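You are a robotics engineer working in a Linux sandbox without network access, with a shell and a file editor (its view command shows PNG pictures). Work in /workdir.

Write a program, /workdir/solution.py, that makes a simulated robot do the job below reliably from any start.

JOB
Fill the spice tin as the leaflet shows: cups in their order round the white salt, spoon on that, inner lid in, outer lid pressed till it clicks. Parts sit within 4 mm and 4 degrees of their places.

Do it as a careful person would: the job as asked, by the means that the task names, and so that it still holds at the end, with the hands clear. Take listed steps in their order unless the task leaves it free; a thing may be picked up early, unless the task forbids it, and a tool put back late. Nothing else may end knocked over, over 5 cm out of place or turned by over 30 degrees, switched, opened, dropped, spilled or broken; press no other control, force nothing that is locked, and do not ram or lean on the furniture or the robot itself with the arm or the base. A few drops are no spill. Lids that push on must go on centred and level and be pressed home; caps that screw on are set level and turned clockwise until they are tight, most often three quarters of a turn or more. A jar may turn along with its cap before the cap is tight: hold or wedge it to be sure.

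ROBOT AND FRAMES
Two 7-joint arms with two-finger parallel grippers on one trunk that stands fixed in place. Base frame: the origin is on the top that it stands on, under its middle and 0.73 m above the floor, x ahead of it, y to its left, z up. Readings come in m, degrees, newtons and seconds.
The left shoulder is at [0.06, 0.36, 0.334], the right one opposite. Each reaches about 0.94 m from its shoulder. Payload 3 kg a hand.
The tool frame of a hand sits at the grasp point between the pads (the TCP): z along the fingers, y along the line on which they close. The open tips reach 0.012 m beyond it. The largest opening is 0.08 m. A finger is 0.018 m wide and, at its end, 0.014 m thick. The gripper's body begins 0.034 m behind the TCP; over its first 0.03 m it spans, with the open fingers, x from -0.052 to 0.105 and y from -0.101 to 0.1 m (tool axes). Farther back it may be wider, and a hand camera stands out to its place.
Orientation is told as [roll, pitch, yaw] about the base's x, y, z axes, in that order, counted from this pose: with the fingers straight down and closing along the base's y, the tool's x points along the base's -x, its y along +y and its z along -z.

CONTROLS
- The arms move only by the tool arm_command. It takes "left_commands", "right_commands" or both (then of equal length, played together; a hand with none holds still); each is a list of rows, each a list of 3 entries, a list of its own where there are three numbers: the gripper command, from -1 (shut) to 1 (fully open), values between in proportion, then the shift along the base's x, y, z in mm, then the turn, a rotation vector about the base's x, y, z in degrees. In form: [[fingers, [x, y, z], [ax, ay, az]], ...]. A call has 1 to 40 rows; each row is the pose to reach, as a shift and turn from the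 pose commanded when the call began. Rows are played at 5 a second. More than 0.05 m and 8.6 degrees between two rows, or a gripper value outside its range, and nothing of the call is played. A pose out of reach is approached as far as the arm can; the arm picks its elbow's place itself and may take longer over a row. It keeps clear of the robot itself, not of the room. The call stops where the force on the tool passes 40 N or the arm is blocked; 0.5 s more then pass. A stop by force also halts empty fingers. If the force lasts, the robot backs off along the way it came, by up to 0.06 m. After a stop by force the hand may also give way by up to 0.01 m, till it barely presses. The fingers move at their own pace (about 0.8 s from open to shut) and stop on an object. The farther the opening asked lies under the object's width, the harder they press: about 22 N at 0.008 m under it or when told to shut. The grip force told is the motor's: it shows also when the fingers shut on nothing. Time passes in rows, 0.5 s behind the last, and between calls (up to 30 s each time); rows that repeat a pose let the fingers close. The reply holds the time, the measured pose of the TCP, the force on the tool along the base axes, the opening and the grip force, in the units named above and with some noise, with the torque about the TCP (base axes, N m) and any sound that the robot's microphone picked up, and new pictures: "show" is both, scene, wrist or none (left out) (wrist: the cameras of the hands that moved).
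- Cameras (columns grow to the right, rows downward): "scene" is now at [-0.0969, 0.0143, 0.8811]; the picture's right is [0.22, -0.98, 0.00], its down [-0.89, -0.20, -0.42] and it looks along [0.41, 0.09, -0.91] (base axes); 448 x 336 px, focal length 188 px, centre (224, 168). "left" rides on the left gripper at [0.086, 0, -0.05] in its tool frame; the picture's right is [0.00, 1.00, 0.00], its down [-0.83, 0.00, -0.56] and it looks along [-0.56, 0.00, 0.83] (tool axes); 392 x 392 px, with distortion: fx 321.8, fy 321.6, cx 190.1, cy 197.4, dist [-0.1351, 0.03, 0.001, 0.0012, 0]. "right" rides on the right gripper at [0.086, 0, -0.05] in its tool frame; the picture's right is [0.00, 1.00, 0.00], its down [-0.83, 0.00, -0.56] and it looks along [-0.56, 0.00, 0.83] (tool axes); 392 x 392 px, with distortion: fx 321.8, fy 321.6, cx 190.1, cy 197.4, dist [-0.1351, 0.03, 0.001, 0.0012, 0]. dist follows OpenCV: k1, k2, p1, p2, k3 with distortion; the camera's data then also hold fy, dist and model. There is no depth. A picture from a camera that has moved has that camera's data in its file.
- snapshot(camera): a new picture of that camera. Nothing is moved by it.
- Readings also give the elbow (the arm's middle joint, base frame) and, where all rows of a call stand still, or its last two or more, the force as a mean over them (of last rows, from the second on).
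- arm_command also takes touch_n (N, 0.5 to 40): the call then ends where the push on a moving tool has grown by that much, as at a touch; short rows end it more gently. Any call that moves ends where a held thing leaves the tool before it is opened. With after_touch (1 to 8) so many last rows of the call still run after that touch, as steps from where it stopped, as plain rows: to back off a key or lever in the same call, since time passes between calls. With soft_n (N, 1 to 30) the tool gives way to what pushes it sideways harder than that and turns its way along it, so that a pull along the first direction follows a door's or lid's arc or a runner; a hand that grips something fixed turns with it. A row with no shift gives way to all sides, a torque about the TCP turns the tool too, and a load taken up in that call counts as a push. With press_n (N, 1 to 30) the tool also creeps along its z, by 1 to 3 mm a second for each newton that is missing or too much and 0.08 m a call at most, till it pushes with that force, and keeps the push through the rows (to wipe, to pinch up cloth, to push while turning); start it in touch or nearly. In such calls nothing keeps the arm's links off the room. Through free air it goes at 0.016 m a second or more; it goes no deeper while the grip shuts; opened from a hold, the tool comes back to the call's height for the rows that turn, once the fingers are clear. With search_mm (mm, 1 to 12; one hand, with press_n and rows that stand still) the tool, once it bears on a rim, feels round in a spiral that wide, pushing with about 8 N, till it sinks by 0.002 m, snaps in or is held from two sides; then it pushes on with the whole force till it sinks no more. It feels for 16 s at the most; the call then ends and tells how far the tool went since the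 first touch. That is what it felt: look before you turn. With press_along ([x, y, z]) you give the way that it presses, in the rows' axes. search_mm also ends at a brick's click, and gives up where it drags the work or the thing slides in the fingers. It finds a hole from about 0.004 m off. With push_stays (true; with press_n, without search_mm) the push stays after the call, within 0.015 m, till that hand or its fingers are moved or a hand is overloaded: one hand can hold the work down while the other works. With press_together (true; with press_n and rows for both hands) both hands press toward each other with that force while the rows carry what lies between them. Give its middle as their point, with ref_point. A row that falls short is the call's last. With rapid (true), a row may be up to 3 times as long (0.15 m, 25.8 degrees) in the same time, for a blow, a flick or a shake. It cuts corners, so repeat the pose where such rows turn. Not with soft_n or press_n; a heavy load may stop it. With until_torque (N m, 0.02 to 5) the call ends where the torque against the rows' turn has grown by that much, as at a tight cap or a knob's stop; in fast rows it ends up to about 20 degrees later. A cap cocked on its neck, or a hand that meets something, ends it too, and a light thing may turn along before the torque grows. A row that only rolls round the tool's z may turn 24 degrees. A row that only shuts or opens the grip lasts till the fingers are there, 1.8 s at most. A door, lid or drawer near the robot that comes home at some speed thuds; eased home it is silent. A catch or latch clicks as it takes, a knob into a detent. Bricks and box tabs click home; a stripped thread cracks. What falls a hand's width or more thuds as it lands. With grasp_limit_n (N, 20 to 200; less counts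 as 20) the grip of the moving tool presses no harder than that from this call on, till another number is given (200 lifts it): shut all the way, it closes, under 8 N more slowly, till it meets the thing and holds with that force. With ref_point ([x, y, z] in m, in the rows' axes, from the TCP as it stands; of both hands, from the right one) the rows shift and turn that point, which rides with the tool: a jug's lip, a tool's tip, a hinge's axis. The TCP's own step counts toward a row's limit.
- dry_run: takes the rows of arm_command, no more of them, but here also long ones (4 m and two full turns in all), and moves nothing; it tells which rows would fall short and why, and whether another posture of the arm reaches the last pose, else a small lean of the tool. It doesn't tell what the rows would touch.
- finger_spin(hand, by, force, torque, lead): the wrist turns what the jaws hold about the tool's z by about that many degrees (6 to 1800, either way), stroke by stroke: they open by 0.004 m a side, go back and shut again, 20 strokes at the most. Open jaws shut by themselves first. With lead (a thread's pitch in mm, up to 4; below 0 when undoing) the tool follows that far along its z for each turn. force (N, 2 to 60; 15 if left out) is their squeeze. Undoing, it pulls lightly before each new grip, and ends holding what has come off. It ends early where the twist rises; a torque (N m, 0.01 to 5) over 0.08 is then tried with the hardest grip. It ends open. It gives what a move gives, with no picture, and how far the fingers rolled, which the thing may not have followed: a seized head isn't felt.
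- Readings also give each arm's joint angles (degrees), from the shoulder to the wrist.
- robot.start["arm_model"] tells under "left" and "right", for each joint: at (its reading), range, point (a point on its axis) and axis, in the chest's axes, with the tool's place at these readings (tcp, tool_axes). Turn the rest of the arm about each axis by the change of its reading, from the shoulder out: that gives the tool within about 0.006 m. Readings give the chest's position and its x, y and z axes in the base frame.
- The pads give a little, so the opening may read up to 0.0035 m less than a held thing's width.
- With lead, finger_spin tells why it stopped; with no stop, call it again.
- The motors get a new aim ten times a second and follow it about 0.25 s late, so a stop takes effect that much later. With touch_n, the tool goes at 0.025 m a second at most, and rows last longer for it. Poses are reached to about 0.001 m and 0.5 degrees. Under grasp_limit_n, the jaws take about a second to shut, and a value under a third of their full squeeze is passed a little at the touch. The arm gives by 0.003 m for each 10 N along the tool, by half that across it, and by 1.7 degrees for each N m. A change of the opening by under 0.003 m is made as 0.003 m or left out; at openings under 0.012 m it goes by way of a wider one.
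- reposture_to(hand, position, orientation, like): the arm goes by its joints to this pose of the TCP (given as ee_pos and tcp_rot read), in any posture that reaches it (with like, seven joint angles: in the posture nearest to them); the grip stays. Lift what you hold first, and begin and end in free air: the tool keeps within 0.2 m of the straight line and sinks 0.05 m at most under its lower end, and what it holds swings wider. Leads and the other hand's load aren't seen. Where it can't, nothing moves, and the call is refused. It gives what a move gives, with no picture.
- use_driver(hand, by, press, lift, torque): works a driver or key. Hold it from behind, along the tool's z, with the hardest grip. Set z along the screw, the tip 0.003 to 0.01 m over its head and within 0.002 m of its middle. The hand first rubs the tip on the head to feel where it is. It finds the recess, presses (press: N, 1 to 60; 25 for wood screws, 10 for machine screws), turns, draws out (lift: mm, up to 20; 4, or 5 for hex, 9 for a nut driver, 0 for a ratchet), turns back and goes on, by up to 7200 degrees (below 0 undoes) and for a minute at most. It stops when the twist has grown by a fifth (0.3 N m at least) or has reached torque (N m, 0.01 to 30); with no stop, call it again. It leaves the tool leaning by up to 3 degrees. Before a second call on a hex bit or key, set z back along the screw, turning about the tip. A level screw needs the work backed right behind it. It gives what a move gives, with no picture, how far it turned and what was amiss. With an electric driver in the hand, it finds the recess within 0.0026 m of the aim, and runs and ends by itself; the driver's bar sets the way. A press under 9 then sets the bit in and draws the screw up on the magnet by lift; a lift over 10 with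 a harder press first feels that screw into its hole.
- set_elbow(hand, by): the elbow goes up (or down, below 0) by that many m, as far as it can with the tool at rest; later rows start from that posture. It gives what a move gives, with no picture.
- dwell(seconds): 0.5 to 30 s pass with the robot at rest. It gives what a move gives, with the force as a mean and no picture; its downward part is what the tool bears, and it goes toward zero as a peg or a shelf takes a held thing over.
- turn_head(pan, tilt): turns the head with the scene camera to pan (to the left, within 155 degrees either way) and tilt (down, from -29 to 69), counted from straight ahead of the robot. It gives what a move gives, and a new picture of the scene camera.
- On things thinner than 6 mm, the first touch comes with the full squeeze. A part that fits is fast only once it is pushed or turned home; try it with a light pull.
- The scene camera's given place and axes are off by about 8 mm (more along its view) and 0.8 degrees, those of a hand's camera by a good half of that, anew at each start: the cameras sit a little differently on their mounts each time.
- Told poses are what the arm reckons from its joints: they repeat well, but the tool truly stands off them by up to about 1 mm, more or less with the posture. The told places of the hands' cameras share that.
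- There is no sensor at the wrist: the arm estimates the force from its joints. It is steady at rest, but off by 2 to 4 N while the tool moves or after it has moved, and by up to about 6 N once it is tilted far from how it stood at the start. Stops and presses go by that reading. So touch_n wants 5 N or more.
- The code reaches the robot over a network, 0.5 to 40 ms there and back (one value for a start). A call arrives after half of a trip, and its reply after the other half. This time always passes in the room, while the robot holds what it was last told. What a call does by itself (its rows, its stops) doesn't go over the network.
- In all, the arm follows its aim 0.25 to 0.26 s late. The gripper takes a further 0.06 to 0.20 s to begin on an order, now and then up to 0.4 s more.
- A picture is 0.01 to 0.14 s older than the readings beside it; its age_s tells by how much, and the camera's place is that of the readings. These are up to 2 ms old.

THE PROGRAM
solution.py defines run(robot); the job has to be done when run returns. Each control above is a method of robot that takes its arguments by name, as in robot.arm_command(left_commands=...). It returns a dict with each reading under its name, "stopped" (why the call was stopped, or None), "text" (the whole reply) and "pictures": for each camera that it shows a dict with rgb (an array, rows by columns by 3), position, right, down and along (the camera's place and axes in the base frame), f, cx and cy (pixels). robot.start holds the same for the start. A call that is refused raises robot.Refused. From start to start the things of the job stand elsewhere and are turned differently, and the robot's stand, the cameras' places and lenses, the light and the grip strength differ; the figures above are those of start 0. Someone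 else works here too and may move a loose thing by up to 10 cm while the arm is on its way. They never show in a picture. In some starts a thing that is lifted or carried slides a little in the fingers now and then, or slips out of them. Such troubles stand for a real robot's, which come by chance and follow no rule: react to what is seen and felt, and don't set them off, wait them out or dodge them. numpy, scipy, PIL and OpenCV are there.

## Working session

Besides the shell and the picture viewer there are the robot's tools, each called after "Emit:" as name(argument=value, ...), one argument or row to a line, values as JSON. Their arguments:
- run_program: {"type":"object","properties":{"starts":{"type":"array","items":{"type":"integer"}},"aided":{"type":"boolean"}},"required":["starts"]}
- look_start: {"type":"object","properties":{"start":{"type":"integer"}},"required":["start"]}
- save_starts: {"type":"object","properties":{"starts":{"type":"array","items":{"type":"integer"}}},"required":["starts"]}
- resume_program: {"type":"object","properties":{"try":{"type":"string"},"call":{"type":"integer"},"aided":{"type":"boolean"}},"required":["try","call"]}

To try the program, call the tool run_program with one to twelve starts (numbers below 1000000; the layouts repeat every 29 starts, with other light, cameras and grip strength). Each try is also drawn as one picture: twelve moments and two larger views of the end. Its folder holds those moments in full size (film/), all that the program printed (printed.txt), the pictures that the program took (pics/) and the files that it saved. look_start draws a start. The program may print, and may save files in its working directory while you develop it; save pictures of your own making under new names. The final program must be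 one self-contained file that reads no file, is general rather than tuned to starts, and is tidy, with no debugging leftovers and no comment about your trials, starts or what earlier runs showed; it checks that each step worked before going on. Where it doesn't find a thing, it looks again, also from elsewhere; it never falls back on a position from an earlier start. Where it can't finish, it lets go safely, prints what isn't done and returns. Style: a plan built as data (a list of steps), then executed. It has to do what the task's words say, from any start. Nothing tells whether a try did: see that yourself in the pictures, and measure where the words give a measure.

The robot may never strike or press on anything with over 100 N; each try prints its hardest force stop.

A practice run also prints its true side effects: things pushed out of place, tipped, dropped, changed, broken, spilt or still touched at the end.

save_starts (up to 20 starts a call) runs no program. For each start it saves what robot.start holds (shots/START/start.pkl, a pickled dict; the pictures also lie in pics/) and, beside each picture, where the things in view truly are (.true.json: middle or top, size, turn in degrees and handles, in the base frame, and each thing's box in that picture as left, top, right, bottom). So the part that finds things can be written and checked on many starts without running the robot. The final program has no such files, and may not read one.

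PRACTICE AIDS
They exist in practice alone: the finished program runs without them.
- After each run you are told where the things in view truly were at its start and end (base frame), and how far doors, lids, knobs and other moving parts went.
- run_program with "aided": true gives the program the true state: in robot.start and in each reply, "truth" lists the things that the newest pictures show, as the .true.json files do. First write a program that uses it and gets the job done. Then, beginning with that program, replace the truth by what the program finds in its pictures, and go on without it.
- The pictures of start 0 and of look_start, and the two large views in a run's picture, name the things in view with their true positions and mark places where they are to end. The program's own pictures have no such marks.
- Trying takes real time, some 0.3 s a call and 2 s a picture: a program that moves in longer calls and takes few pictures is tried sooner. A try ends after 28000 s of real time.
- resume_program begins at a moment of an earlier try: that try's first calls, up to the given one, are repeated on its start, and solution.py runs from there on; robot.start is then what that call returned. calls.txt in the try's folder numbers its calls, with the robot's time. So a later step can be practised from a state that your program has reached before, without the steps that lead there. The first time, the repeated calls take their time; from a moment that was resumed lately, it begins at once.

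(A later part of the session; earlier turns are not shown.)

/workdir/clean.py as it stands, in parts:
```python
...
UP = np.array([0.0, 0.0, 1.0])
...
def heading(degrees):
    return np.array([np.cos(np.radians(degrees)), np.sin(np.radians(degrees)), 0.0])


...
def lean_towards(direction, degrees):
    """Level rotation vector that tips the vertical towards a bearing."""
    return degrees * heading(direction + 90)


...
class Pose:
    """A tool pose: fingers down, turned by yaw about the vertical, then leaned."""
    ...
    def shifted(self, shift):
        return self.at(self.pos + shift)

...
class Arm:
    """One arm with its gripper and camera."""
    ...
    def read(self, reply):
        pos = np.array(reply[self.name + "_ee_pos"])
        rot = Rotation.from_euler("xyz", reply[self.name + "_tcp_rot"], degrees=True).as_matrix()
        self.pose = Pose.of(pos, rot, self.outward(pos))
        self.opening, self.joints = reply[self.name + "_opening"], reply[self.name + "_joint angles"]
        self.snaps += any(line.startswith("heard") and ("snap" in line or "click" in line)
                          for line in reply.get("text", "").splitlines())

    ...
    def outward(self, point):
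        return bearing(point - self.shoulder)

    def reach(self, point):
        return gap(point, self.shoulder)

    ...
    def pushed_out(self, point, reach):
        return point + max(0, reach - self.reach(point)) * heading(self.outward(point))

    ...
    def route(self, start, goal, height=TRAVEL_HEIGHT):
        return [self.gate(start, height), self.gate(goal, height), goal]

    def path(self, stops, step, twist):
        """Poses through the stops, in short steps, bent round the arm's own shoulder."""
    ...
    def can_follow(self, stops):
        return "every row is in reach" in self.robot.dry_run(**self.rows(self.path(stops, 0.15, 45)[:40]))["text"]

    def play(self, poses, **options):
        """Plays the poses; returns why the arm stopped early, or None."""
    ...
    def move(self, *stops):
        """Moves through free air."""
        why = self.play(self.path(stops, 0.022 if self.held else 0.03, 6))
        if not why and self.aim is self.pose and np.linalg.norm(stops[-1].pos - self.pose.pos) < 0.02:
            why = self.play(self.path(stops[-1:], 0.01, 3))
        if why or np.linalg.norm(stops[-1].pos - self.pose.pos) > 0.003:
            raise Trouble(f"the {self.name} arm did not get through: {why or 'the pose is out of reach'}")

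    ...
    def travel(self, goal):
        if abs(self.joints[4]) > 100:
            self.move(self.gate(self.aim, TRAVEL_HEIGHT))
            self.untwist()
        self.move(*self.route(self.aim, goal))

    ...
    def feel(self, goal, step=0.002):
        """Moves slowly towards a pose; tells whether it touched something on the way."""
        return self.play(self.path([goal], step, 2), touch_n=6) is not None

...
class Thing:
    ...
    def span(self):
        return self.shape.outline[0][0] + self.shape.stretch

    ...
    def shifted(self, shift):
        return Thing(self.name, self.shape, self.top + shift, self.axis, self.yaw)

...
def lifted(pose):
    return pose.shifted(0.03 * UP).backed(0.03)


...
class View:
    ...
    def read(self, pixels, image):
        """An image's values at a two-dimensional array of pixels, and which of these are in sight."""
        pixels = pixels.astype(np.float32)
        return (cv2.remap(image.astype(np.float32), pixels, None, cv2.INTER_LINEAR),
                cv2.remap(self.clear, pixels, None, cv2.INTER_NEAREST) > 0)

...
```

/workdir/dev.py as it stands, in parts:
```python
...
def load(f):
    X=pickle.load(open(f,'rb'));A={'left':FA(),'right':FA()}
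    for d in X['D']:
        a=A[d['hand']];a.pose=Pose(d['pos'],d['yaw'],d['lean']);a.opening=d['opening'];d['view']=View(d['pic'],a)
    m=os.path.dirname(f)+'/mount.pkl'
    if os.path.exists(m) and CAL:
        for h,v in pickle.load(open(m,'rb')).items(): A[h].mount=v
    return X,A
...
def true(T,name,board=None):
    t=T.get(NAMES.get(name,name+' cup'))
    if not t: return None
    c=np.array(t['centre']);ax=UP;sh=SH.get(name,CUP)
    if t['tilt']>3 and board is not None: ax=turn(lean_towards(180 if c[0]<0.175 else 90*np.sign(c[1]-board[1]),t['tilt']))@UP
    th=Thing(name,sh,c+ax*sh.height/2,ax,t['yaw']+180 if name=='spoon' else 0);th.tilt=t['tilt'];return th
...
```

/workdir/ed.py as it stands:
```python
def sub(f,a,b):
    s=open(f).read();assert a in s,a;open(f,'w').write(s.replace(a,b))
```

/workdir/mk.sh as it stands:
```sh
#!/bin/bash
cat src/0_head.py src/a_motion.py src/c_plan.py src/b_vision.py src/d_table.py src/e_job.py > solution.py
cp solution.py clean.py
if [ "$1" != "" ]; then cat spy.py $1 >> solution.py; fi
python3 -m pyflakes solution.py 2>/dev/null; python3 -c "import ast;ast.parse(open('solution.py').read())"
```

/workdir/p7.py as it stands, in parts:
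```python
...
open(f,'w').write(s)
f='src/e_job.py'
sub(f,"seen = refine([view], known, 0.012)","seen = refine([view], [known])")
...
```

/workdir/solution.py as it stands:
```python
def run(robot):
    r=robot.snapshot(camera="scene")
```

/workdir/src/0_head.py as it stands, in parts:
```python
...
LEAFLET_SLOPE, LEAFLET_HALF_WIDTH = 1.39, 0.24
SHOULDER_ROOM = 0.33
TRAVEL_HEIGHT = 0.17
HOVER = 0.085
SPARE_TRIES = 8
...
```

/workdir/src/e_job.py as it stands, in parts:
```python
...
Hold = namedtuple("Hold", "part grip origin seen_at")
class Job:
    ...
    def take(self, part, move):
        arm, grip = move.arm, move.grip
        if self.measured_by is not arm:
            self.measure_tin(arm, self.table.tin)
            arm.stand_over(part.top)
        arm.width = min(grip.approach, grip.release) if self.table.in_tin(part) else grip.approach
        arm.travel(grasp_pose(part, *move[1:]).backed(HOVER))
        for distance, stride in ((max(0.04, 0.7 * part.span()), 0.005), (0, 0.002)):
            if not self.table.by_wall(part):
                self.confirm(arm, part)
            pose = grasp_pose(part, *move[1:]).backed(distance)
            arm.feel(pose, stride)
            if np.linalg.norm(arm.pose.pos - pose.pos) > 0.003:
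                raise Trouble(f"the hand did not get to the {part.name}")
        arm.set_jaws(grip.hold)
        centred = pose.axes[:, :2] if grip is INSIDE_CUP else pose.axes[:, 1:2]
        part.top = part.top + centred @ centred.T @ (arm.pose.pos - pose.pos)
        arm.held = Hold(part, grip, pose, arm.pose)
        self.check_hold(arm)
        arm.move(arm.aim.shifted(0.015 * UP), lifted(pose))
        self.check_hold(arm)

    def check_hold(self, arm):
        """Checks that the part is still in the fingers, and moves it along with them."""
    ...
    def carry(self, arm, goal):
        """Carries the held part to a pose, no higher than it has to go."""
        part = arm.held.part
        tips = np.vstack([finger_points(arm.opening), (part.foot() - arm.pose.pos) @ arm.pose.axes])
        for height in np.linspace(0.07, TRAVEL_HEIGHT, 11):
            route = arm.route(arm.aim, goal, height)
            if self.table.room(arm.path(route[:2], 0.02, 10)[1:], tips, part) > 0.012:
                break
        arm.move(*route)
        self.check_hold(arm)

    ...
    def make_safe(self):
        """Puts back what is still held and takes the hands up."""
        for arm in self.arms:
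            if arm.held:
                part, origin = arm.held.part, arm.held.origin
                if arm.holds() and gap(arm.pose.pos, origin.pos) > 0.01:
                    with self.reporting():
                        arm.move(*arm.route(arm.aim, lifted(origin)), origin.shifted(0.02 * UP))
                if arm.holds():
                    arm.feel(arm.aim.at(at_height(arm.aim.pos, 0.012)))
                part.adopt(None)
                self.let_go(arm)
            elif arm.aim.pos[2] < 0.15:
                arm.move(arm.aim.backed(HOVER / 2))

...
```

Emit:
resume_program(
  try="runs/029_start28",
  call=323,
)

```text
start 28: the program ran to its end; ended at 558 s after 1 calls; force stops 0; side effects: none; picture: runs/033_start28/film.png
truly, at the start (base frame, m): spice tin middle [0.346, -0.02, 0.047], turned -90.0 degrees; salt cup middle [0.481, 0.32, 0.031], turned 153.0 degrees; turmeric cup middle [0.174, -0.026, 0.031], turned -65.0 degrees; nigella cup middle [0.348, 0.322, 0.031], turned -131.0 degrees; chilli cup middle [0.483, 0.063, 0.031], turned -68.0 degrees; fennel cup middle [0.151, 0.172, 0.028], turned -28.0 degrees; rock salt cup middle [0.426, 0.232, 0.031], turned -62.0 degrees; cumin cup middle [0.179, 0.291, 0.031], turned -92.0 degrees; inner lid middle [0.443, -0.212, 0.023], turned -90.0 degrees; glass-topped lid middle [0.228, -0.331, 0.031], turned 177.0 degrees; spice tin leaflet middle [0.646, -0.02, 0.133], turned -90.0 degrees; teal styling board middle [0.351, -0.02, 0.006], turned -90.0 degrees
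truly, at the end (base frame, m): spice tin middle [0.346, -0.02, 0.047], turned -90.0 degrees; salt cup middle [0.346, -0.022, 0.035], turned 104.0 degrees; turmeric cup middle [0.404, -0.02, 0.035], turned -37.0 degrees; nigella cup middle [0.376, -0.068, 0.035], turned -180.0 degrees; chilli cup middle [0.318, -0.069, 0.035], turned 177.0 degrees; fennel cup middle [0.29, -0.019, 0.035], turned 15.0 degrees; rock salt cup middle [0.319, 0.029, 0.035], turned -102.0 degrees; cumin cup middle [0.375, 0.028, 0.035], turned 178.0 degrees; spice spoon middle [0.345, -0.02, 0.041], turned -91.0 degrees; inner lid middle [0.347, -0.022, 0.065], turned -87.0 degrees; glass-topped lid middle [0.228, -0.331, 0.031], turned 177.0 degrees; teal styling board middle [0.351, -0.02, 0.006], turned -90.0 degrees; red towel middle [0.271, 0.478, 0.025], its own corners [[0.364, 0.406, 0.001], [0.257, 0.498, 0.001], [0.221, 0.412, 0.001], [0.352, 0.522, 0.001]], 21% lying open; spice tin leaflet middle [0.646, -0.02, 0.133], turned -90.0 degrees; spoon rest middle [0.251, 0.305, 0.016], turned -90.0 degrees
```

Emit:
resume_program(
  try="runs/029_start28",
  call=332,
)

```text
start 28: the program ran to its end; ended at 579 s after 1 calls; force stops 0; side effects: db lid is still touched; picture: runs/034_start28/film.png
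truly, at the start (base frame, m): spice tin middle [0.346, -0.02, 0.047], turned -90.0 degrees; salt cup middle [0.481, 0.32, 0.031], turned 153.0 degrees; turmeric cup middle [0.174, -0.026, 0.031], turned -65.0 degrees; nigella cup middle [0.348, 0.322, 0.031], turned -131.0 degrees; chilli cup middle [0.483, 0.063, 0.031], turned -68.0 degrees; fennel cup middle [0.151, 0.172, 0.028], turned -28.0 degrees; rock salt cup middle [0.426, 0.232, 0.031], turned -62.0 degrees; cumin cup middle [0.179, 0.291, 0.031], turned -92.0 degrees; inner lid middle [0.443, -0.212, 0.023], turned -90.0 degrees; glass-topped lid middle [0.228, -0.331, 0.031], turned 177.0 degrees; spice tin leaflet middle [0.646, -0.02, 0.133], turned -90.0 degrees; teal styling board middle [0.351, -0.02, 0.006], turned -90.0 degrees
truly, at the end (base frame, m): spice tin middle [0.346, -0.02, 0.047], turned -90.0 degrees; salt cup middle [0.346, -0.022, 0.035], turned 104.0 degrees; turmeric cup middle [0.404, -0.02, 0.035], turned -37.0 degrees; nigella cup middle [0.376, -0.068, 0.035], turned -180.0 degrees; chilli cup middle [0.318, -0.069, 0.035], turned 177.0 degrees; fennel cup middle [0.29, -0.019, 0.035], turned 15.0 degrees; rock salt cup middle [0.319, 0.029, 0.035], turned -102.0 degrees; cumin cup middle [0.375, 0.028, 0.035], turned 178.0 degrees; inner lid middle [0.347, -0.022, 0.065], turned -87.0 degrees; glass-topped lid middle [0.248, -0.328, 0.085], turned 176.0 degrees; red towel middle [0.271, 0.478, 0.025], its own corners [[0.364, 0.406, 0.001], [0.257, 0.498, 0.001], [0.221, 0.412, 0.001], [0.352, 0.522, 0.001]], 21% lying open; teal styling board middle [0.351, -0.02, 0.006], turned -90.0 degrees
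```

```bash
cd /workdir && ./mk.sh && cat >> solution.py <<'E'

import pickle
def run(robot):
    robot.start.update({k:v for k,v in pickle.load(open('/workdir/shots/0/start.pkl','rb')).items() if k in('arm_model',)})
    a=Arm(robot,'left'); a.width=0.08
    for k,p in enumerate([Pose([0.30,-0.02,0.2],90,lean_towards(90,25)),Pose([0.27,-0.06,0.16],90,lean_towards(90,30)),Pose([0.27,-0.06,0.16],-90,lean_towards(90,70))]):
        try:
            if k<2: continue
        except Exception: pass
    p=Pose([0.29,-0.07,0.2],-95,lean_towards(-95,0))
    a.travel(Pose([0.4,0.1,0.25],-40))
    for p in (Pose([0.29,-0.05,0.2],-95),Pose([0.27,-0.08,0.14],-90,lean_towards(90,25))):
        if a.can_follow([p]):
            a.move(p); robot.snapshot(camera='left')
        else: print('no',p.pos)
    robot.snapshot(camera='right')
E
```

```text
(no output)
```

Emit:
resume_program(
  try="runs/029_start28",
  call=332,
)

```text
start 28: the program ran to its end; ended at 589 s after 8 calls; force stops 0; side effects: db lid is still touched; picture: runs/035_start28/film.png
truly, at the start (base frame, m): spice tin middle [0.346, -0.02, 0.047], turned -90.0 degrees; salt cup middle [0.481, 0.32, 0.031], turned 153.0 degrees; turmeric cup middle [0.174, -0.026, 0.031], turned -65.0 degrees; nigella cup middle [0.348, 0.322, 0.031], turned -131.0 degrees; chilli cup middle [0.483, 0.063, 0.031], turned -68.0 degrees; fennel cup middle [0.151, 0.172, 0.028], turned -28.0 degrees; rock salt cup middle [0.426, 0.232, 0.031], turned -62.0 degrees; cumin cup middle [0.179, 0.291, 0.031], turned -92.0 degrees; inner lid middle [0.443, -0.212, 0.023], turned -90.0 degrees; glass-topped lid middle [0.228, -0.331, 0.031], turned 177.0 degrees; spice tin leaflet middle [0.646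, -0.02, 0.133], turned -90.0 degrees; teal styling board middle [0.351, -0.02, 0.006], turned -90.0 degrees
truly, at the end (base frame, m): spice tin middle [0.346, -0.02, 0.047], turned -90.0 degrees; salt cup middle [0.346, -0.022, 0.035], turned 104.0 degrees; nigella cup middle [0.376, -0.068, 0.035], turned -180.0 degrees; chilli cup middle [0.318, -0.069, 0.035], turned 177.0 degrees; fennel cup middle [0.29, -0.019, 0.035], turned 15.0 degrees; spice spoon middle [0.345, -0.02, 0.041], turned -91.0 degrees; inner lid middle [0.347, -0.022, 0.065], turned -87.0 degrees; glass-topped lid middle [0.248, -0.328, 0.085], turned 176.0 degrees; teal styling board middle [0.351, -0.02, 0.006], turned -90.0 degrees; spice tin leaflet middle [0.646, -0.02, 0.133], turned -90.0 degrees
```

Emit:
resume_program(
  try="runs/029_start28",
  call=363,
)

```text
start 28: the program ran to its end; ended at 636 s after 8 calls; force stops 0; side effects: db lid is still touched; picture: runs/036_start28/film.png
truly, at the start (base frame, m): spice tin middle [0.346, -0.02, 0.047], turned -90.0 degrees; salt cup middle [0.481, 0.32, 0.031], turned 153.0 degrees; turmeric cup middle [0.174, -0.026, 0.031], turned -65.0 degrees; nigella cup middle [0.348, 0.322, 0.031], turned -131.0 degrees; chilli cup middle [0.483, 0.063, 0.031], turned -68.0 degrees; fennel cup middle [0.151, 0.172, 0.028], turned -28.0 degrees; rock salt cup middle [0.426, 0.232, 0.031], turned -62.0 degrees; cumin cup middle [0.179, 0.291, 0.031], turned -92.0 degrees; inner lid middle [0.443, -0.212, 0.023], turned -90.0 degrees; glass-topped lid middle [0.228, -0.331, 0.031], turned 177.0 degrees; spice tin leaflet middle [0.646, -0.02, 0.133], turned -90.0 degrees; teal styling board middle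 [0.351, -0.02, 0.006], turned -90.0 degrees
truly, at the end (base frame, m): spice tin middle [0.351, -0.015, 0.047], turned -90.0 degrees; salt cup middle [0.35, -0.017, 0.035], turned 104.0 degrees; nigella cup middle [0.38, -0.064, 0.035], turned -180.0 degrees; chilli cup middle [0.322, -0.065, 0.035], turned 177.0 degrees; fennel cup middle [0.295, -0.015, 0.035], turned 15.0 degrees; spice spoon middle [0.349, -0.015, 0.041], turned -91.0 degrees; inner lid middle [0.351, -0.017, 0.065], turned -87.0 degrees; glass-topped lid middle [0.248, -0.329, 0.051], turned 177.0 degrees; teal styling board middle [0.351, -0.02, 0.006], turned -90.0 degrees; spice tin leaflet middle [0.646, -0.02, 0.133], turned -90.0 degrees
```

```bash
cd /workdir && ls runs/035_start28/pics runs/036_start28/pics | grep png; python3 - <<'E'
import cv2,glob,numpy as np
rows=[]
for r in('035','036'):
    fs=[f for f in sorted(glob.glob(f'runs/{r}_start28/pics/*.png')) if 'scene' not in f][-3:]
    print(fs)
    rows.append(np.hstack([cv2.resize(cv2.imread(f),(560,560),interpolation=cv2.INTER_CUBIC) for f in fs]))
cv2.imwrite('/tmp/o.png',np.vstack(rows))
E
```

```text
380_left.png
383_left.png
384_right.png
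413_left.png
416_left.png
417_right.png
['runs/035_start28/pics/380_left.png', 'runs/035_start28/pics/383_left.png', 'runs/035_start28/pics/384_right.png']
['runs/036_start28/pics/413_left.png', 'runs/036_start28/pics/416_left.png', 'runs/036_start28/pics/417_right.png']
```

View /tmp/o.png

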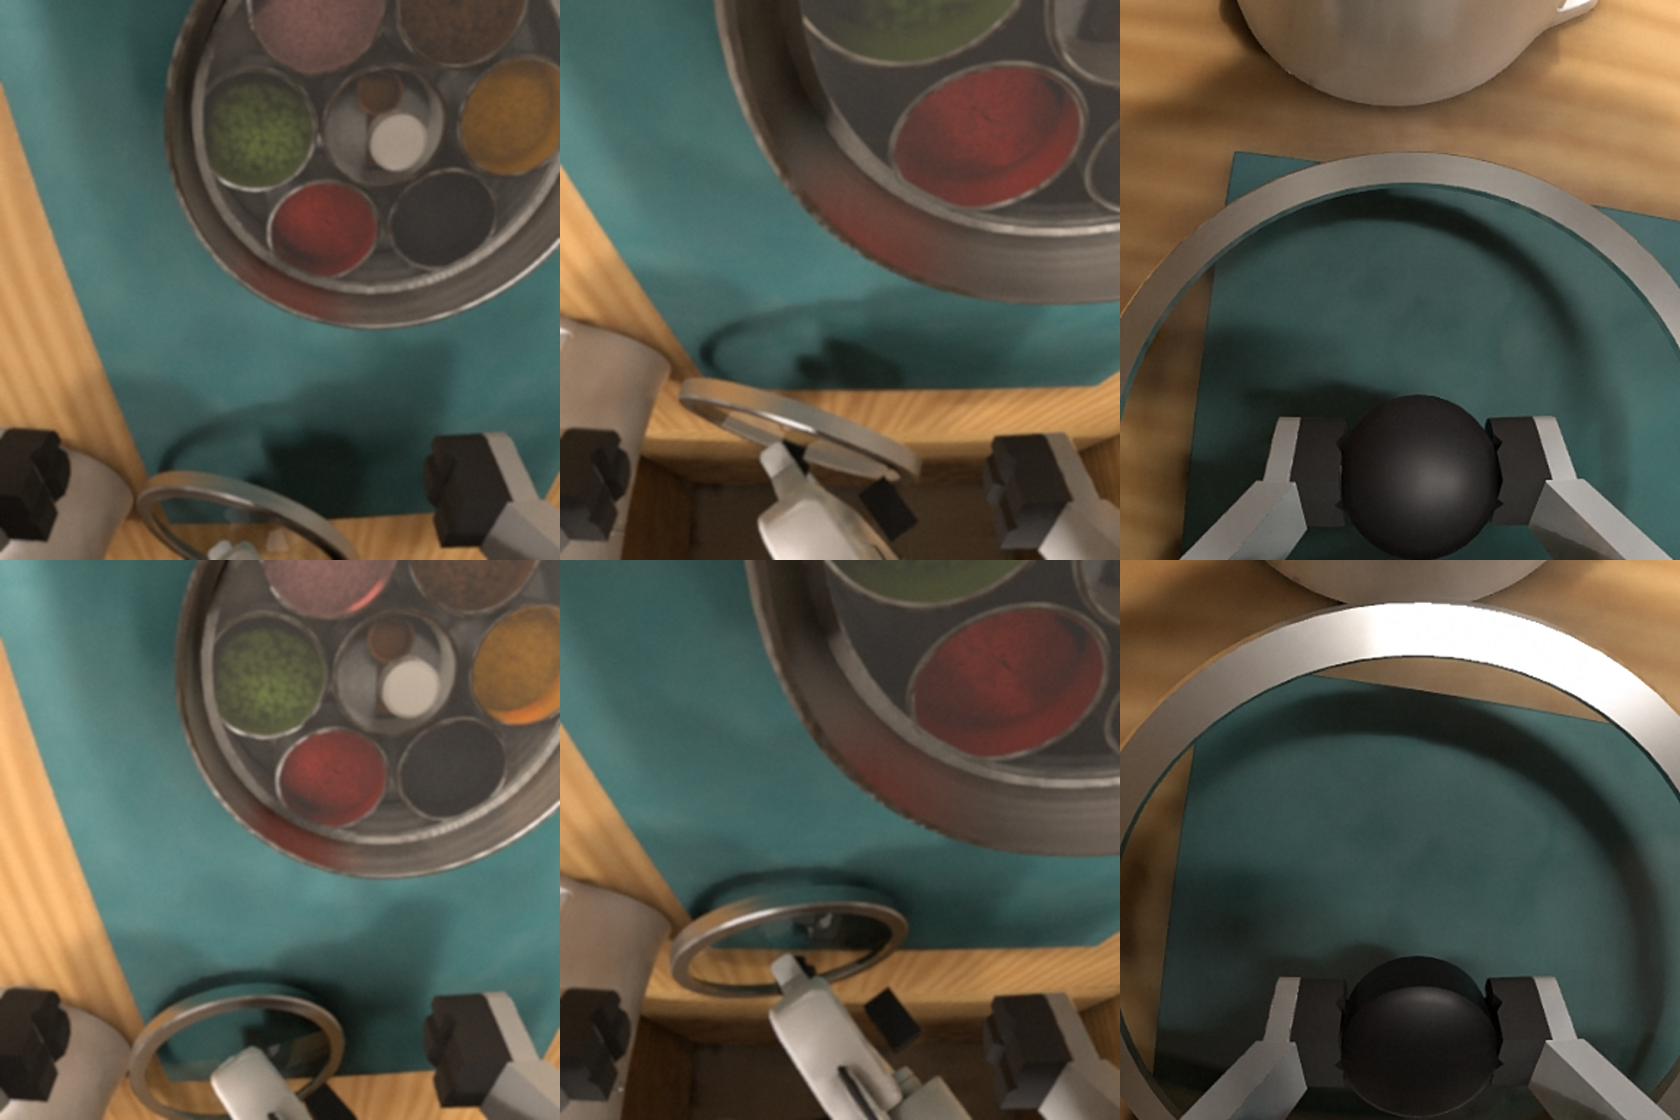

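```bash
cd /workdir && ./mk.sh && cat >> solution.py <<'E'

import pickle
def run(robot):
    robot.start.update({k:v for k,v in pickle.load(open('/workdir/shots/0/start.pkl','rb')).items() if k in('arm_model',)})
    a=Arm(robot,'right'); a.width=0.0
    robot.snapshot(camera='right')
    for k in range(10):
        r=robot.arm_command(**a.rows([a.aim.shifted(0.002*UP),a.aim.shifted(0.004*UP),a.aim.shifted(0.004*UP),a.aim.shifted(0.004*UP)]));a.read(r);a.aim=a.aim.shifted(0.004*UP)
        print(r['right_ee_pos'],r['right_force'],r['right_ft_torque'],r['stopped'])
        if k%3==0: robot.snapshot(camera='right')
E
```

```text
(no output)
```

Emit:
resume_program(
  try="runs/029_start28",
  call=331,
)

```text
start 28: the program ran to its end; ended at 590 s after 15 calls; force stops 0; side effects: db lid is still touched; picture: runs/037_start28/film.png
truly, at the start (base frame, m): spice tin middle [0.346, -0.02, 0.047], turned -90.0 degrees; salt cup middle [0.481, 0.32, 0.031], turned 153.0 degrees; turmeric cup middle [0.174, -0.026, 0.031], turned -65.0 degrees; nigella cup middle [0.348, 0.322, 0.031], turned -131.0 degrees; chilli cup middle [0.483, 0.063, 0.031], turned -68.0 degrees; fennel cup middle [0.151, 0.172, 0.028], turned -28.0 degrees; rock salt cup middle [0.426, 0.232, 0.031], turned -62.0 degrees; cumin cup middle [0.179, 0.291, 0.031], turned -92.0 degrees; inner lid middle [0.443, -0.212, 0.023], turned -90.0 degrees; glass-topped lid middle [0.228, -0.331, 0.031], turned 177.0 degrees; spice tin leaflet middle [0.646, -0.02, 0.133], turned -90.0 degrees; teal styling board middle [0.351, -0.02, 0.006], turned -90.0 degrees
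truly, at the end (base frame, m): spice tin middle [0.346, -0.02, 0.047], turned -90.0 degrees; salt cup middle [0.346, -0.022, 0.035], turned 104.0 degrees; turmeric cup middle [0.404, -0.02, 0.035], turned -37.0 degrees; nigella cup middle [0.376, -0.068, 0.035], turned -180.0 degrees; chilli cup middle [0.318, -0.069, 0.035], turned 177.0 degrees; fennel cup middle [0.29, -0.019, 0.035], turned 15.0 degrees; rock salt cup middle [0.319, 0.029, 0.035], turned -102.0 degrees; cumin cup middle [0.375, 0.028, 0.035], turned 178.0 degrees; inner lid middle [0.347, -0.022, 0.065], turned -87.0 degrees; glass-topped lid middle [0.231, -0.33, 0.07], turned 176.0 degrees; red towel middle [0.271, 0.478, 0.025], its own corners [[0.364, 0.406, 0.001], [0.257, 0.498, 0.001], [0.221, 0.412, 0.001], [0.352, 0.522, 0.001]], 21% lying open; teal styling board middle [0.351, -0.02, 0.006], turned -90.0 degrees
[0.229, -0.3312, 0.0457] [0.2, 0.3, -2.9] [0.03, -0.15, 0.13] None
[0.2295, -0.3313, 0.0496] [-0.6, 0.9, -2.6] [-0.1, -0.26, 0.31] None
[0.2293, -0.3313, 0.0529] [0.3, 0.3, -6.7] [0.02, -0.5, 0.02] None
[0.2286, -0.3314, 0.0568] [-1.8, 1.5, -8.3] [-0.3, -0.52, 0.22] None
[0.2284, -0.3309, 0.0601] [-2.3, -1.3, -9.3] [-0.16, -0.57, 0.22] None
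[0.2286, -0.3317, 0.0646] [-3.0, 0.4, -9.2] [0.08, -0.68, -0.01] None
[0.2289, -0.3313, 0.0684] [-2.1, 0.3, -8.8] [0.05, -0.56, 0.1] None
[0.2291, -0.3308, 0.0727] [-0.3, -2.4, -7.8] [-0.08, -0.75, 0.16] None
[0.229, -0.3314, 0.0767] [-1.8, 1.4, -7.7] [-0.01, -0.9, -0.08] None
[0.2293, -0.3307, 0.0813] [-2.0, -1.5, -9.7] [-0.04, -0.96, 0.14] None
```

```bash
cd /workdir && python3 - <<'E'
import cv2,glob,numpy as np
fs=[f for f in sorted(glob.glob(f'runs/037_start28/pics/*.png')) if 'scene' not in f]
print(fs)
cv2.imwrite('/tmp/o.png',np.hstack([cv2.imread(f) for f in fs]))
E
```

```text
['runs/037_start28/pics/375_right.png', 'runs/037_start28/pics/377_right.png', 'runs/037_start28/pics/381_right.png', 'runs/037_start28/pics/385_right.png', 'runs/037_start28/pics/390_right.png']
```

View /tmp/o.png

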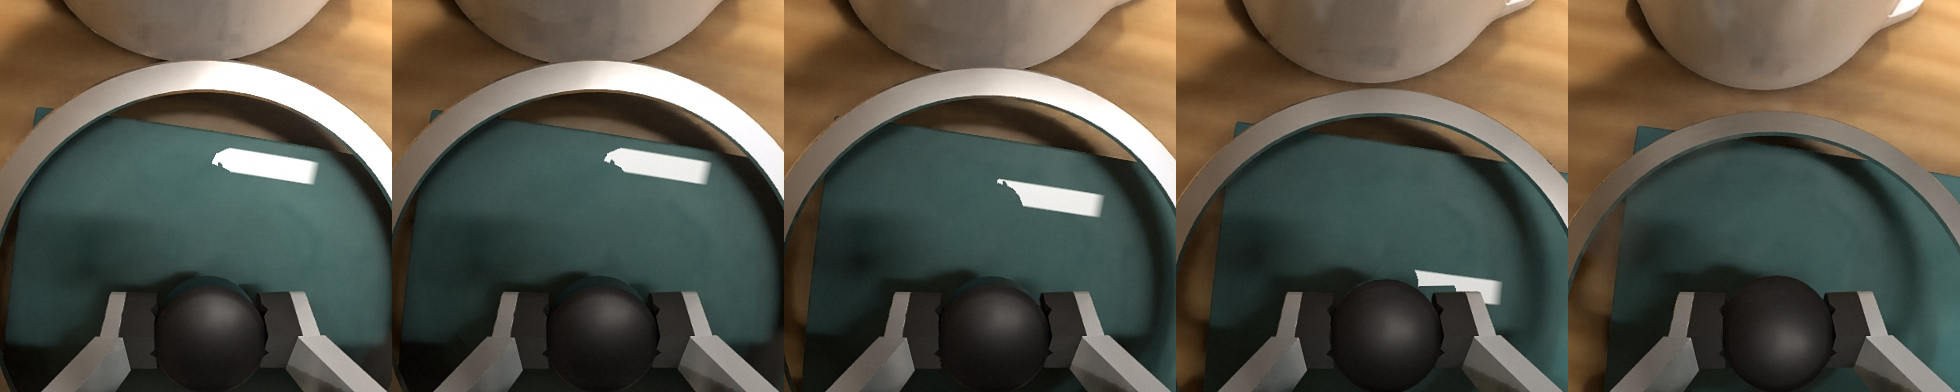

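```bash
cd /workdir && ./mk.sh && cat >> solution.py <<'E'

import pickle
def run(robot):
    robot.start.update({k:v for k,v in pickle.load(open('/workdir/shots/0/start.pkl','rb')).items() if k in('arm_model',)})
    a=Arm(robot,'right'); a.width=0.0
    p0=a.aim
    out=heading(a.outward(p0.pos))
    a.move(p0.shifted(0.002*UP))
    a.move(p0.shifted(0.002*UP+0.05*out))
    for dz in (0.004,0.010,0.016,0.025,0.04,0.055,0.07,0.09):
        a.move(p0.shifted(dz*UP+0.05*out))
        t=a.feel(p0.shifted(dz*UP-0.004*out),0.002)
        r=robot.dwell(seconds=0.5)
        print(dz,t,a.pose.pos,'r',round(a.reach(a.pose.pos)-0.0915,4),r['right_force'],r['right_ft_torque'])
        a.move(p0.shifted(dz*UP+0.05*out))
    robot.snapshot(camera='right')
E
```

```text
(no output)
```

Emit:
resume_program(
  try="runs/029_start28",
  call=331,
)

```text
start 28: the program ran to its end; ended at 638 s after 35 calls; force stops 0; side effects: db lid is still touched; picture: runs/038_start28/film.png
truly, at the start (base frame, m): spice tin middle [0.346, -0.02, 0.047], turned -90.0 degrees; salt cup middle [0.481, 0.32, 0.031], turned 153.0 degrees; turmeric cup middle [0.174, -0.026, 0.031], turned -65.0 degrees; nigella cup middle [0.348, 0.322, 0.031], turned -131.0 degrees; chilli cup middle [0.483, 0.063, 0.031], turned -68.0 degrees; fennel cup middle [0.151, 0.172, 0.028], turned -28.0 degrees; rock salt cup middle [0.426, 0.232, 0.031], turned -62.0 degrees; cumin cup middle [0.179, 0.291, 0.031], turned -92.0 degrees; inner lid middle [0.443, -0.212, 0.023], turned -90.0 degrees; glass-topped lid middle [0.228, -0.331, 0.031], turned 177.0 degrees; spice tin leaflet middle [0.646, -0.02, 0.133], turned -90.0 degrees; teal styling board middle [0.351, -0.02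, 0.006], turned -90.0 degrees
truly, at the end (base frame, m): spice tin middle [0.346, -0.02, 0.047], turned -90.0 degrees; salt cup middle [0.346, -0.022, 0.035], turned 104.0 degrees; turmeric cup middle [0.404, -0.02, 0.035], turned -37.0 degrees; nigella cup middle [0.376, -0.068, 0.035], turned -180.0 degrees; chilli cup middle [0.318, -0.069, 0.035], turned 177.0 degrees; fennel cup middle [0.29, -0.019, 0.035], turned 15.0 degrees; rock salt cup middle [0.319, 0.029, 0.035], turned -102.0 degrees; cumin cup middle [0.375, 0.028, 0.035], turned 178.0 degrees; inner lid middle [0.347, -0.022, 0.065], turned -87.0 degrees; glass-topped lid middle [0.277, -0.323, 0.12], turned 178.0 degrees; red towel middle [0.271, 0.478, 0.025], its own corners [[0.364, 0.406, 0.001], [0.257, 0.498, 0.001], [0.221, 0.412, 0.001], [0.352, 0.522, 0.001]], 21% lying open; teal styling board middle [0.351, -0.02, 0.006], turned -90.0 degrees
0.004 False [ 0.2257 -0.3315  0.0457] r 0.0767 [0.9, 0.5, -2.4] [0.11, 0.01, 0.12]
0.01 False [ 0.2258 -0.3318  0.0521] r 0.0768 [1.6, 0.2, -2.0] [0.14, -0.15, 0.25]
0.016 True [ 0.2483 -0.3276  0.0579] r 0.0997 [1.1, 0.1, -2.1] [0.07, -0.29, 0.1]
0.025 True [ 0.2481 -0.3283  0.0675] r 0.0994 [2.0, 1.4, -2.8] [0.13, -0.19, 0.13]
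0.04 True [ 0.2482 -0.3284  0.0822] r 0.0994 [0.4, 0.7, -0.4] [-0.11, -0.45, 0.14]
0.055 True [ 0.2484 -0.3282  0.0968] r 0.0997 [-0.1, 1.8, -1.7] [0.0, -0.22, 0.18]
0.07 True [ 0.248  -0.3279  0.112 ] r 0.0993 [2.4, 1.3, -2.3] [0.05, -0.48, 0.11]
0.09 True [ 0.2483 -0.3286  0.1324] r 0.0995 [1.8, 1.4, -2.4] [0.14, -0.19, 0.24]
```

```bash
cd /workdir && cat ed.py && python3 - <<'E'
from ed import sub
sub('src/0_head.py','SHOULDER_ROOM = 0.33\n','SHOULDER_ROOM = 0.33\nPEDESTAL_ROOM = 0.105  # Flat things can lie under the bulge of an arm\'s pedestal, up to this far from its axis.\n')
sub('src/e_job.py','''        arm.held = Hold(part, grip, pose, arm.pose)
        self.check_hold(arm)
        arm.move(arm.aim.shifted(0.015 * UP), lifted(pose))
''','''        pull = arm.pushed_out(part.top, PEDESTAL_ROOM + part.span()) - part.top
        origin = pose.shifted(pull)
        arm.held = Hold(part, grip, origin, arm.pose)
        self.check_hold(arm)
        if pull.any():
            arm.play(arm.path([arm.aim.shifted(0.003 * UP), origin.shifted(0.003 * UP)], 0.004, 2))
        arm.move(arm.aim.shifted(0.015 * UP), lifted(origin))
''')
sub('src/e_job.py','tips, part) > 0.012:','tips, part) > 0.008 + 0.15 * part.span():')
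sub('src/e_job.py','''                        arm.move(*arm.route(arm.aim, lifted(origin)), origin.shifted(0.02 * UP))
''','''                        arm.move(*arm.route(arm.aim, lifted(origin)))
                        arm.feel(origin.shifted(0.01 * UP), 0.005)
''')
E
python3 - <<'E'
import json,glob
for s in range(29):
    fs=glob.glob(f'/workdir/shots/{s}/pics/*scene*.true.json')
    if not fs: print(s,'none'); continue
    d=json.load(open(fs[0]))
    if s==0: print(d)
    th=d['things'] if isinstance(d,dict) else d
    print(s,[(t['name'][:9],t.get('middle'),t.get('turn',t.get('turned'))) for t in th if t['name'] in('spice tin','glass-topped lid','inner lid','teal styling board')])
E
```

```text
def sub(f,a,b):
    s=open(f).read();assert a in s,a;open(f,'w').write(s.replace(a,b))
{'time_s': 0.0, 'things': [{'name': 'spice tin', 'centre': [0.346, 0.08, 0.047], 'size': [0.175, 0.175, 0.07], 'yaw': -90.0, 'tilt': 0, 'foot_top_z': [0.012, 0.082], 'box': [211, 139, 248, 177]}, {'name': 'salt cup', 'centre': [0.501, 0.394, 0.031], 'size': [0.054, 0.054, 0.038], 'yaw': 127.0, 'tilt': 0, 'foot_top_z': [0.012, 0.05], 'box': [174, 118, 185, 130]}, {'name': 'turmeric cup', 'centre': [0.198, 0.274, 0.031], 'size': [0.054, 0.054, 0.038], 'yaw': -130.0, 'tilt': 0, 'foot_top_z': [0.012, 0.05], 'box': [177, 171, 190, 185]}, {'name': 'nigella cup', 'centre': [0.332, 0.425, 0.031], 'size': [0.054, 0.054, 0.038], 'yaw': 52.0, 'tilt': 0, 'foot_top_z': [0.012, 0.05], 'box': [157, 142, 170, 155]}, {'name': 'chilli cup', 'centre': [0.49, 0.167, 0.031], 'size': [0.054, 0.054, 0.038], 'yaw': -26.0, 'tilt': 0, 'foot_top_z': [0.012, 0.05], 'box': [214, 127, 224, 139]}, {'name': 'rock salt cup', 'centre': [0.191, 0.068, 0.031], 'size': [0.054, 0.054, 0.038], 'yaw': 35.0, 'tilt': 0, 'foot_top_z':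 [0.012, 0.05], 'box': [219, 182, 231, 195]}, {'name': 'cumin cup', 'centre': [0.341, 0.315, 0.031], 'size': [0.054, 0.054, 0.038], 'yaw': -90.0, 'tilt': 0, 'foot_top_z': [0.012, 0.05], 'box': [178, 145, 190, 157]}, {'name': 'inner lid', 'centre': [0.443, -0.112, 0.023], 'size': [0.164, 0.164, 0.021], 'yaw': -90.0, 'tilt': 0, 'foot_top_z': [0.012, 0.033], 'box': [253, 139, 284, 166]}, {'name': 'glass-topped lid', 'centre': [0.207, -0.162, 0.031], 'size': [0.183, 0.183, 0.037], 'yaw': -149.0, 'tilt': 0, 'foot_top_z': [0.012, 0.049], 'box': [254, 178, 293, 216]}, {'name': 'red towel', 'centre': [0.271, 0.578, 0.025], 'corners': [[0.184, 0.538, 0.013], [0.388, 0.519, 0.001], [0.35, 0.638, 0.005], [0.188, 0.635, 0.005]], 'top_z': 0.076, 'own_corners': [[0.364, 0.506, 0.001], [0.257, 0.598, 0.001], [0.221, 0.512, 0.001], [0.352, 0.622, 0.001]], 'lies_open': 0.21, 'box': [114, 138, 153, 156]}]}
0 [('spice tin', None, None), ('inner lid', None, None), ('glass-top', None, None)]
1 [('spice tin', None, None), ('inner lid', None, None), ('glass-top', None, None), ('teal styl', None, None)]
2 [('spice tin', None, None), ('inner lid', None, None), ('glass-top', None, None), ('teal styl', None, None)]
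3 [('spice tin', None, None), ('inner lid', None, None), ('glass-top', None, None)]
4 [('spice tin', None, None), ('inner lid', None, None), ('glass-top', None, None), ('teal styl', None, None)]
5 [('spice tin', None, None), ('inner lid', None, None), ('glass-top', None, None), ('teal styl', None, None)]
6 [('spice tin', None, None), ('inner lid', None, None), ('glass-top', None, None)]
7 [('spice tin', None, None), ('inner lid', None, None), ('glass-top', None, None), ('teal styl', None, None)]
8 [('spice tin', None, None), ('inner lid', None, None), ('glass-top', None, None)]
9 [('spice tin', None, None), ('inner lid', None, None), ('glass-top', None, None), ('teal styl', None, None)]
10 [('spice tin', None, None), ('inner lid', None, None), ('glass-top', None, None), ('teal styl', None, None)]
11 [('spice tin', None, None), ('inner lid', None, None), ('glass-top', None, None)]
12 [('spice tin', None, None), ('inner lid', None, None), ('glass-top', None, None), ('teal styl', None, None)]
13 [('spice tin', None, None), ('inner lid', None, None), ('glass-top', None, None)]
14 [('spice tin', None, None), ('inner lid', None, None), ('glass-top', None, None)]
15 [('spice tin', None, None), ('inner lid', None, None), ('glass-top', None, None), ('teal styl', None, None)]
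16 [('spice tin', None, None), ('inner lid', None, None), ('glass-top', None, None), ('teal styl', None, None)]
17 [('spice tin', None, None), ('inner lid', None, None), ('glass-top', None, None)]
18 [('spice tin', None, None), ('inner lid', None, None), ('glass-top', None, None)]
19 [('spice tin', None, None), ('inner lid', None, None), ('glass-top', None, None), ('teal styl', None, None)]
20 [('spice tin', None, None), ('inner lid', None, None), ('glass-top', None, None), ('teal styl', None, None)]
21 [('spice tin', None, None), ('inner lid', None, None), ('glass-top', None, None)]
22 [('spice tin', None, None), ('inner lid', None, None), ('glass-top', None, None)]
23 [('spice tin', None, None), ('inner lid', None, None), ('glass-top', None, None)]
24 [('spice tin', None, None), ('inner lid', None, None), ('glass-top', None, None), ('teal styl', None, None)]
25 [('spice tin', None, None), ('inner lid', None, None), ('glass-top', None, None), ('teal styl', None, None)]
26 [('spice tin', None, None), ('inner lid', None, None), ('glass-top', None, None), ('teal styl', None, None)]
27 [('spice tin', None, None), ('inner lid', None, None), ('glass-top', None, None)]
28 [('spice tin', None, None), ('inner lid', None, None), ('glass-top', None, None), ('teal styl', None, None)]
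```

```bash
cd /workdir && python3 - <<'E'
import json,glob,numpy as np
for s in range(29):
    th={}
    for f in glob.glob(f'/workdir/shots/{s}/pics/*.true.json'):
        for t in json.load(open(f))['things']: th[t['name']]=t
    o=''
    for n in ('spice tin','glass-topped lid','inner lid','teal styling board'):
        if n in th:
            t=th[n];c=np.array(t['centre']);r=min(np.hypot(c[0]-.06,c[1]-y) for y in(.36,-.36))-t['size'][0]/2
            o+=f" {n[:5]} {c[:2]} yaw {t['yaw']:.0f}"+(f" r={r:.3f}" if 'lid' in n else '')
    print(s,o)
E
```

```text
0  spice [0.346 0.08 ] yaw -90 glass [ 0.207 -0.162] yaw -149 r=0.155 inner [ 0.443 -0.112] yaw -90 r=0.374
1  spice [ 0.346 -0.12 ] yaw -90 glass [ 0.266 -0.405] yaw -90 r=0.119 inner [ 0.443 -0.312] yaw -90 r=0.304 teal  [ 0.351 -0.12 ] yaw -90
2  spice [ 0.359 -0.139] yaw -6 glass [ 0.255 -0.422] yaw -91 r=0.113 inner [ 0.433 -0.331] yaw -91 r=0.292 teal  [ 0.343 -0.138] yaw -91
3  spice [0.346 0.08 ] yaw -90 glass [ 0.204 -0.145] yaw 94 r=0.167 inner [ 0.443 -0.112] yaw -90 r=0.374
4  spice [ 0.308 -0.103] yaw 87 glass [ 0.225 -0.495] yaw 96 r=0.122 inner [ 0.443 -0.312] yaw -90 r=0.304 teal  [ 0.351 -0.12 ] yaw -90
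5  spice [0.333 0.096] yaw -18 glass [ 0.222 -0.132] yaw 86 r=0.188 inner [ 0.443 -0.112] yaw -90 r=0.374 teal  [0.351 0.08 ] yaw -90
6  spice [0.336 0.078] yaw -91 glass [ 0.235 -0.29 ] yaw 86 r=0.097 inner [ 0.431 -0.115] yaw -91 r=0.363
7  spice [ 0.365 -0.117] yaw 83 glass [ 0.247 -0.486] yaw -97 r=0.134 inner [ 0.443 -0.312] yaw -90 r=0.304 teal  [ 0.351 -0.12 ] yaw -90
8  spice [0.346 0.08 ] yaw -90 glass [ 0.216 -0.144] yaw -169 r=0.175 inner [ 0.443 -0.112] yaw -90 r=0.374
9  spice [ 0.348 -0.013] yaw -92 glass [ 0.229 -0.259] yaw -2 r=0.105 inner [ 0.427 -0.204] yaw -90 r=0.317 teal  [ 0.336 -0.011] yaw -90
10  spice [ 0.31  -0.107] yaw 174 glass [ 0.251 -0.434] yaw 90 r=0.113 inner [ 0.443 -0.312] yaw -90 r=0.304 teal  [ 0.351 -0.12 ] yaw -90
11  spice [0.344 0.105] yaw -90 glass [ 0.208 -0.134] yaw 39 r=0.179 inner [ 0.437 -0.088] yaw -90 r=0.383
12  spice [ 0.341 -0.119] yaw -90 glass [ 0.234 -0.323] yaw -174 r=0.086 inner [ 0.438 -0.31 ] yaw -90 r=0.299 teal  [ 0.346 -0.119] yaw -90
13  spice [0.346 0.08 ] yaw -90 glass [ 0.203 -0.164] yaw 1 r=0.151 inner [ 0.433 -0.144] yaw 75 r=0.349
14  spice [0.353 0.042] yaw -173 glass [ 0.2   -0.182] yaw -100 r=0.135 inner [ 0.443 -0.162] yaw -90 r=0.349
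15  spice [ 0.34  -0.011] yaw -89 glass [ 0.263 -0.297] yaw -89 r=0.121 inner [ 0.439 -0.202] yaw -89 r=0.329 teal  [ 0.345 -0.011] yaw -89
16  spice [ 0.333 -0.14 ] yaw -91 glass [ 0.217 -0.515] yaw 84 r=0.129 inner [ 0.426 -0.333] yaw -91 r=0.285 teal  [ 0.338 -0.14 ] yaw -91
17  spice [0.337 0.047] yaw -91 glass [ 0.252 -0.237] yaw -91 r=0.137 inner [ 0.431 -0.147] yaw -91 r=0.346
18  spice [0.335 0.064] yaw -91 glass [ 0.217 -0.201] yaw -167 r=0.132 inner [ 0.428 -0.131] yaw -91 r=0.351
19  spice [ 0.44  -0.009] yaw 91 glass [ 0.256 -0.287] yaw -91 r=0.118 inner [ 0.434 -0.196] yaw -91 r=0.326 teal  [ 0.344 -0.003] yaw -91
20  spice [ 0.408 -0.097] yaw -2 glass [ 0.26  -0.402] yaw -91 r=0.113 inner [ 0.438 -0.311] yaw -91 r=0.299 teal  [ 0.347 -0.118] yaw -91
21  spice [0.346 0.03 ] yaw -90 glass [ 0.203 -0.216] yaw -88 r=0.111 inner [ 0.443 -0.162] yaw -90 r=0.349
22  spice [0.346 0.08 ] yaw -90 glass [ 0.234 -0.19 ] yaw 175 r=0.152 inner [ 0.443 -0.112] yaw -90 r=0.374
23  spice [0.332 0.003] yaw 4 glass [ 0.235 -0.225] yaw -84 r=0.130 inner [ 0.443 -0.212] yaw -90 r=0.329
24  spice [ 0.346 -0.12 ] yaw -90 glass [ 0.229 -0.495] yaw 9 r=0.125 inner [ 0.439 -0.331] yaw 92 r=0.298 teal  [ 0.351 -0.12 ] yaw -90
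25  spice [0.346 0.08 ] yaw -90 glass [ 0.205 -0.193] yaw -79 r=0.130 inner [ 0.443 -0.112] yaw -90 r=0.374 teal  [0.351 0.08 ] yaw -90
26  spice [ 0.34  -0.003] yaw -89 glass [ 0.222 -0.313] yaw -9 r=0.077 inner [ 0.439 -0.194] yaw -89 r=0.332 teal  [ 0.345 -0.003] yaw -89
27  spice [ 0.346 -0.02 ] yaw -90 glass [ 0.225 -0.248] yaw -6 r=0.108 inner [ 0.443 -0.212] yaw -90 r=0.329
28  spice [ 0.346 -0.02 ] yaw -90 glass [ 0.228 -0.331] yaw 177 r=0.079 inner [ 0.443 -0.212] yaw -90 r=0.329 teal  [ 0.351 -0.02 ] yaw -90
```

View /workdir/runs/029_start23/film.png

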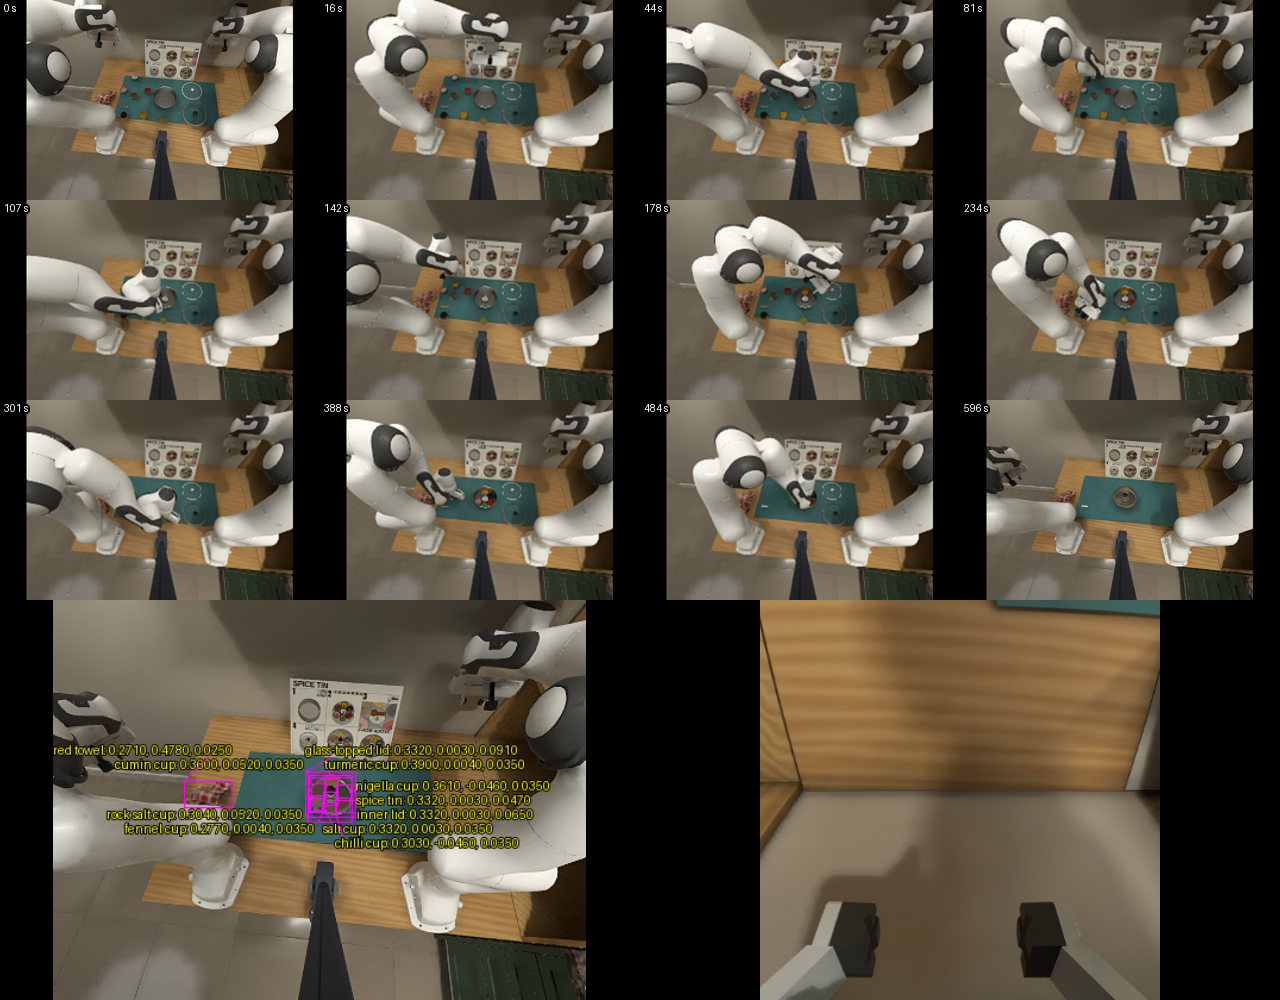

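```bash
cd /workdir && python3 - <<'E'
import pickle,cv2,numpy as np
rows=[]
for r in ('029_start23','029_start25'):
    D=pickle.load(open(f'runs/{r}/data2.pkl','rb'))['D']
    print([(d['n'],d['tag']) for d in D[:14]])
    rows.append(np.hstack([cv2.resize(D[k]['pic']['rgb'],(490,490),interpolation=cv2.INTER_CUBIC) for k in (3,7,11,12)]))
cv2.imwrite('/tmp/o.png',np.vstack(rows)[...,::-1])
E
ls *.png /tmp/*.png 2>/dev/null | head -30
```

```text
[(7, 'tour/survey'), (10, 'tour/survey'), (13, 'tour/survey'), (16, 'tour/survey'), (19, 'tour/survey'), (22, 'tour/survey'), (27, 'tour/measure_tin'), (30, 'tour/measure_tin'), (33, 'tour/measure_tin'), (36, 'tour/measure_tin'), (39, 'tour/measure_tin'), (42, 'tour/measure_tin'), (45, 'tour/look_into_tin'), (50, 'confirm/take')]
[(6, 'tour/survey'), (9, 'tour/survey'), (12, 'tour/survey'), (15, 'tour/survey'), (18, 'tour/survey'), (21, 'tour/survey'), (26, 'tour/measure_tin'), (29, 'tour/measure_tin'), (32, 'tour/measure_tin'), (35, 'tour/measure_tin'), (38, 'tour/measure_tin'), (41, 'tour/measure_tin'), (44, 'tour/look_into_tin'), (49, 'confirm/take')]
/tmp/m.png
/tmp/m1.png
/tmp/o.png
```

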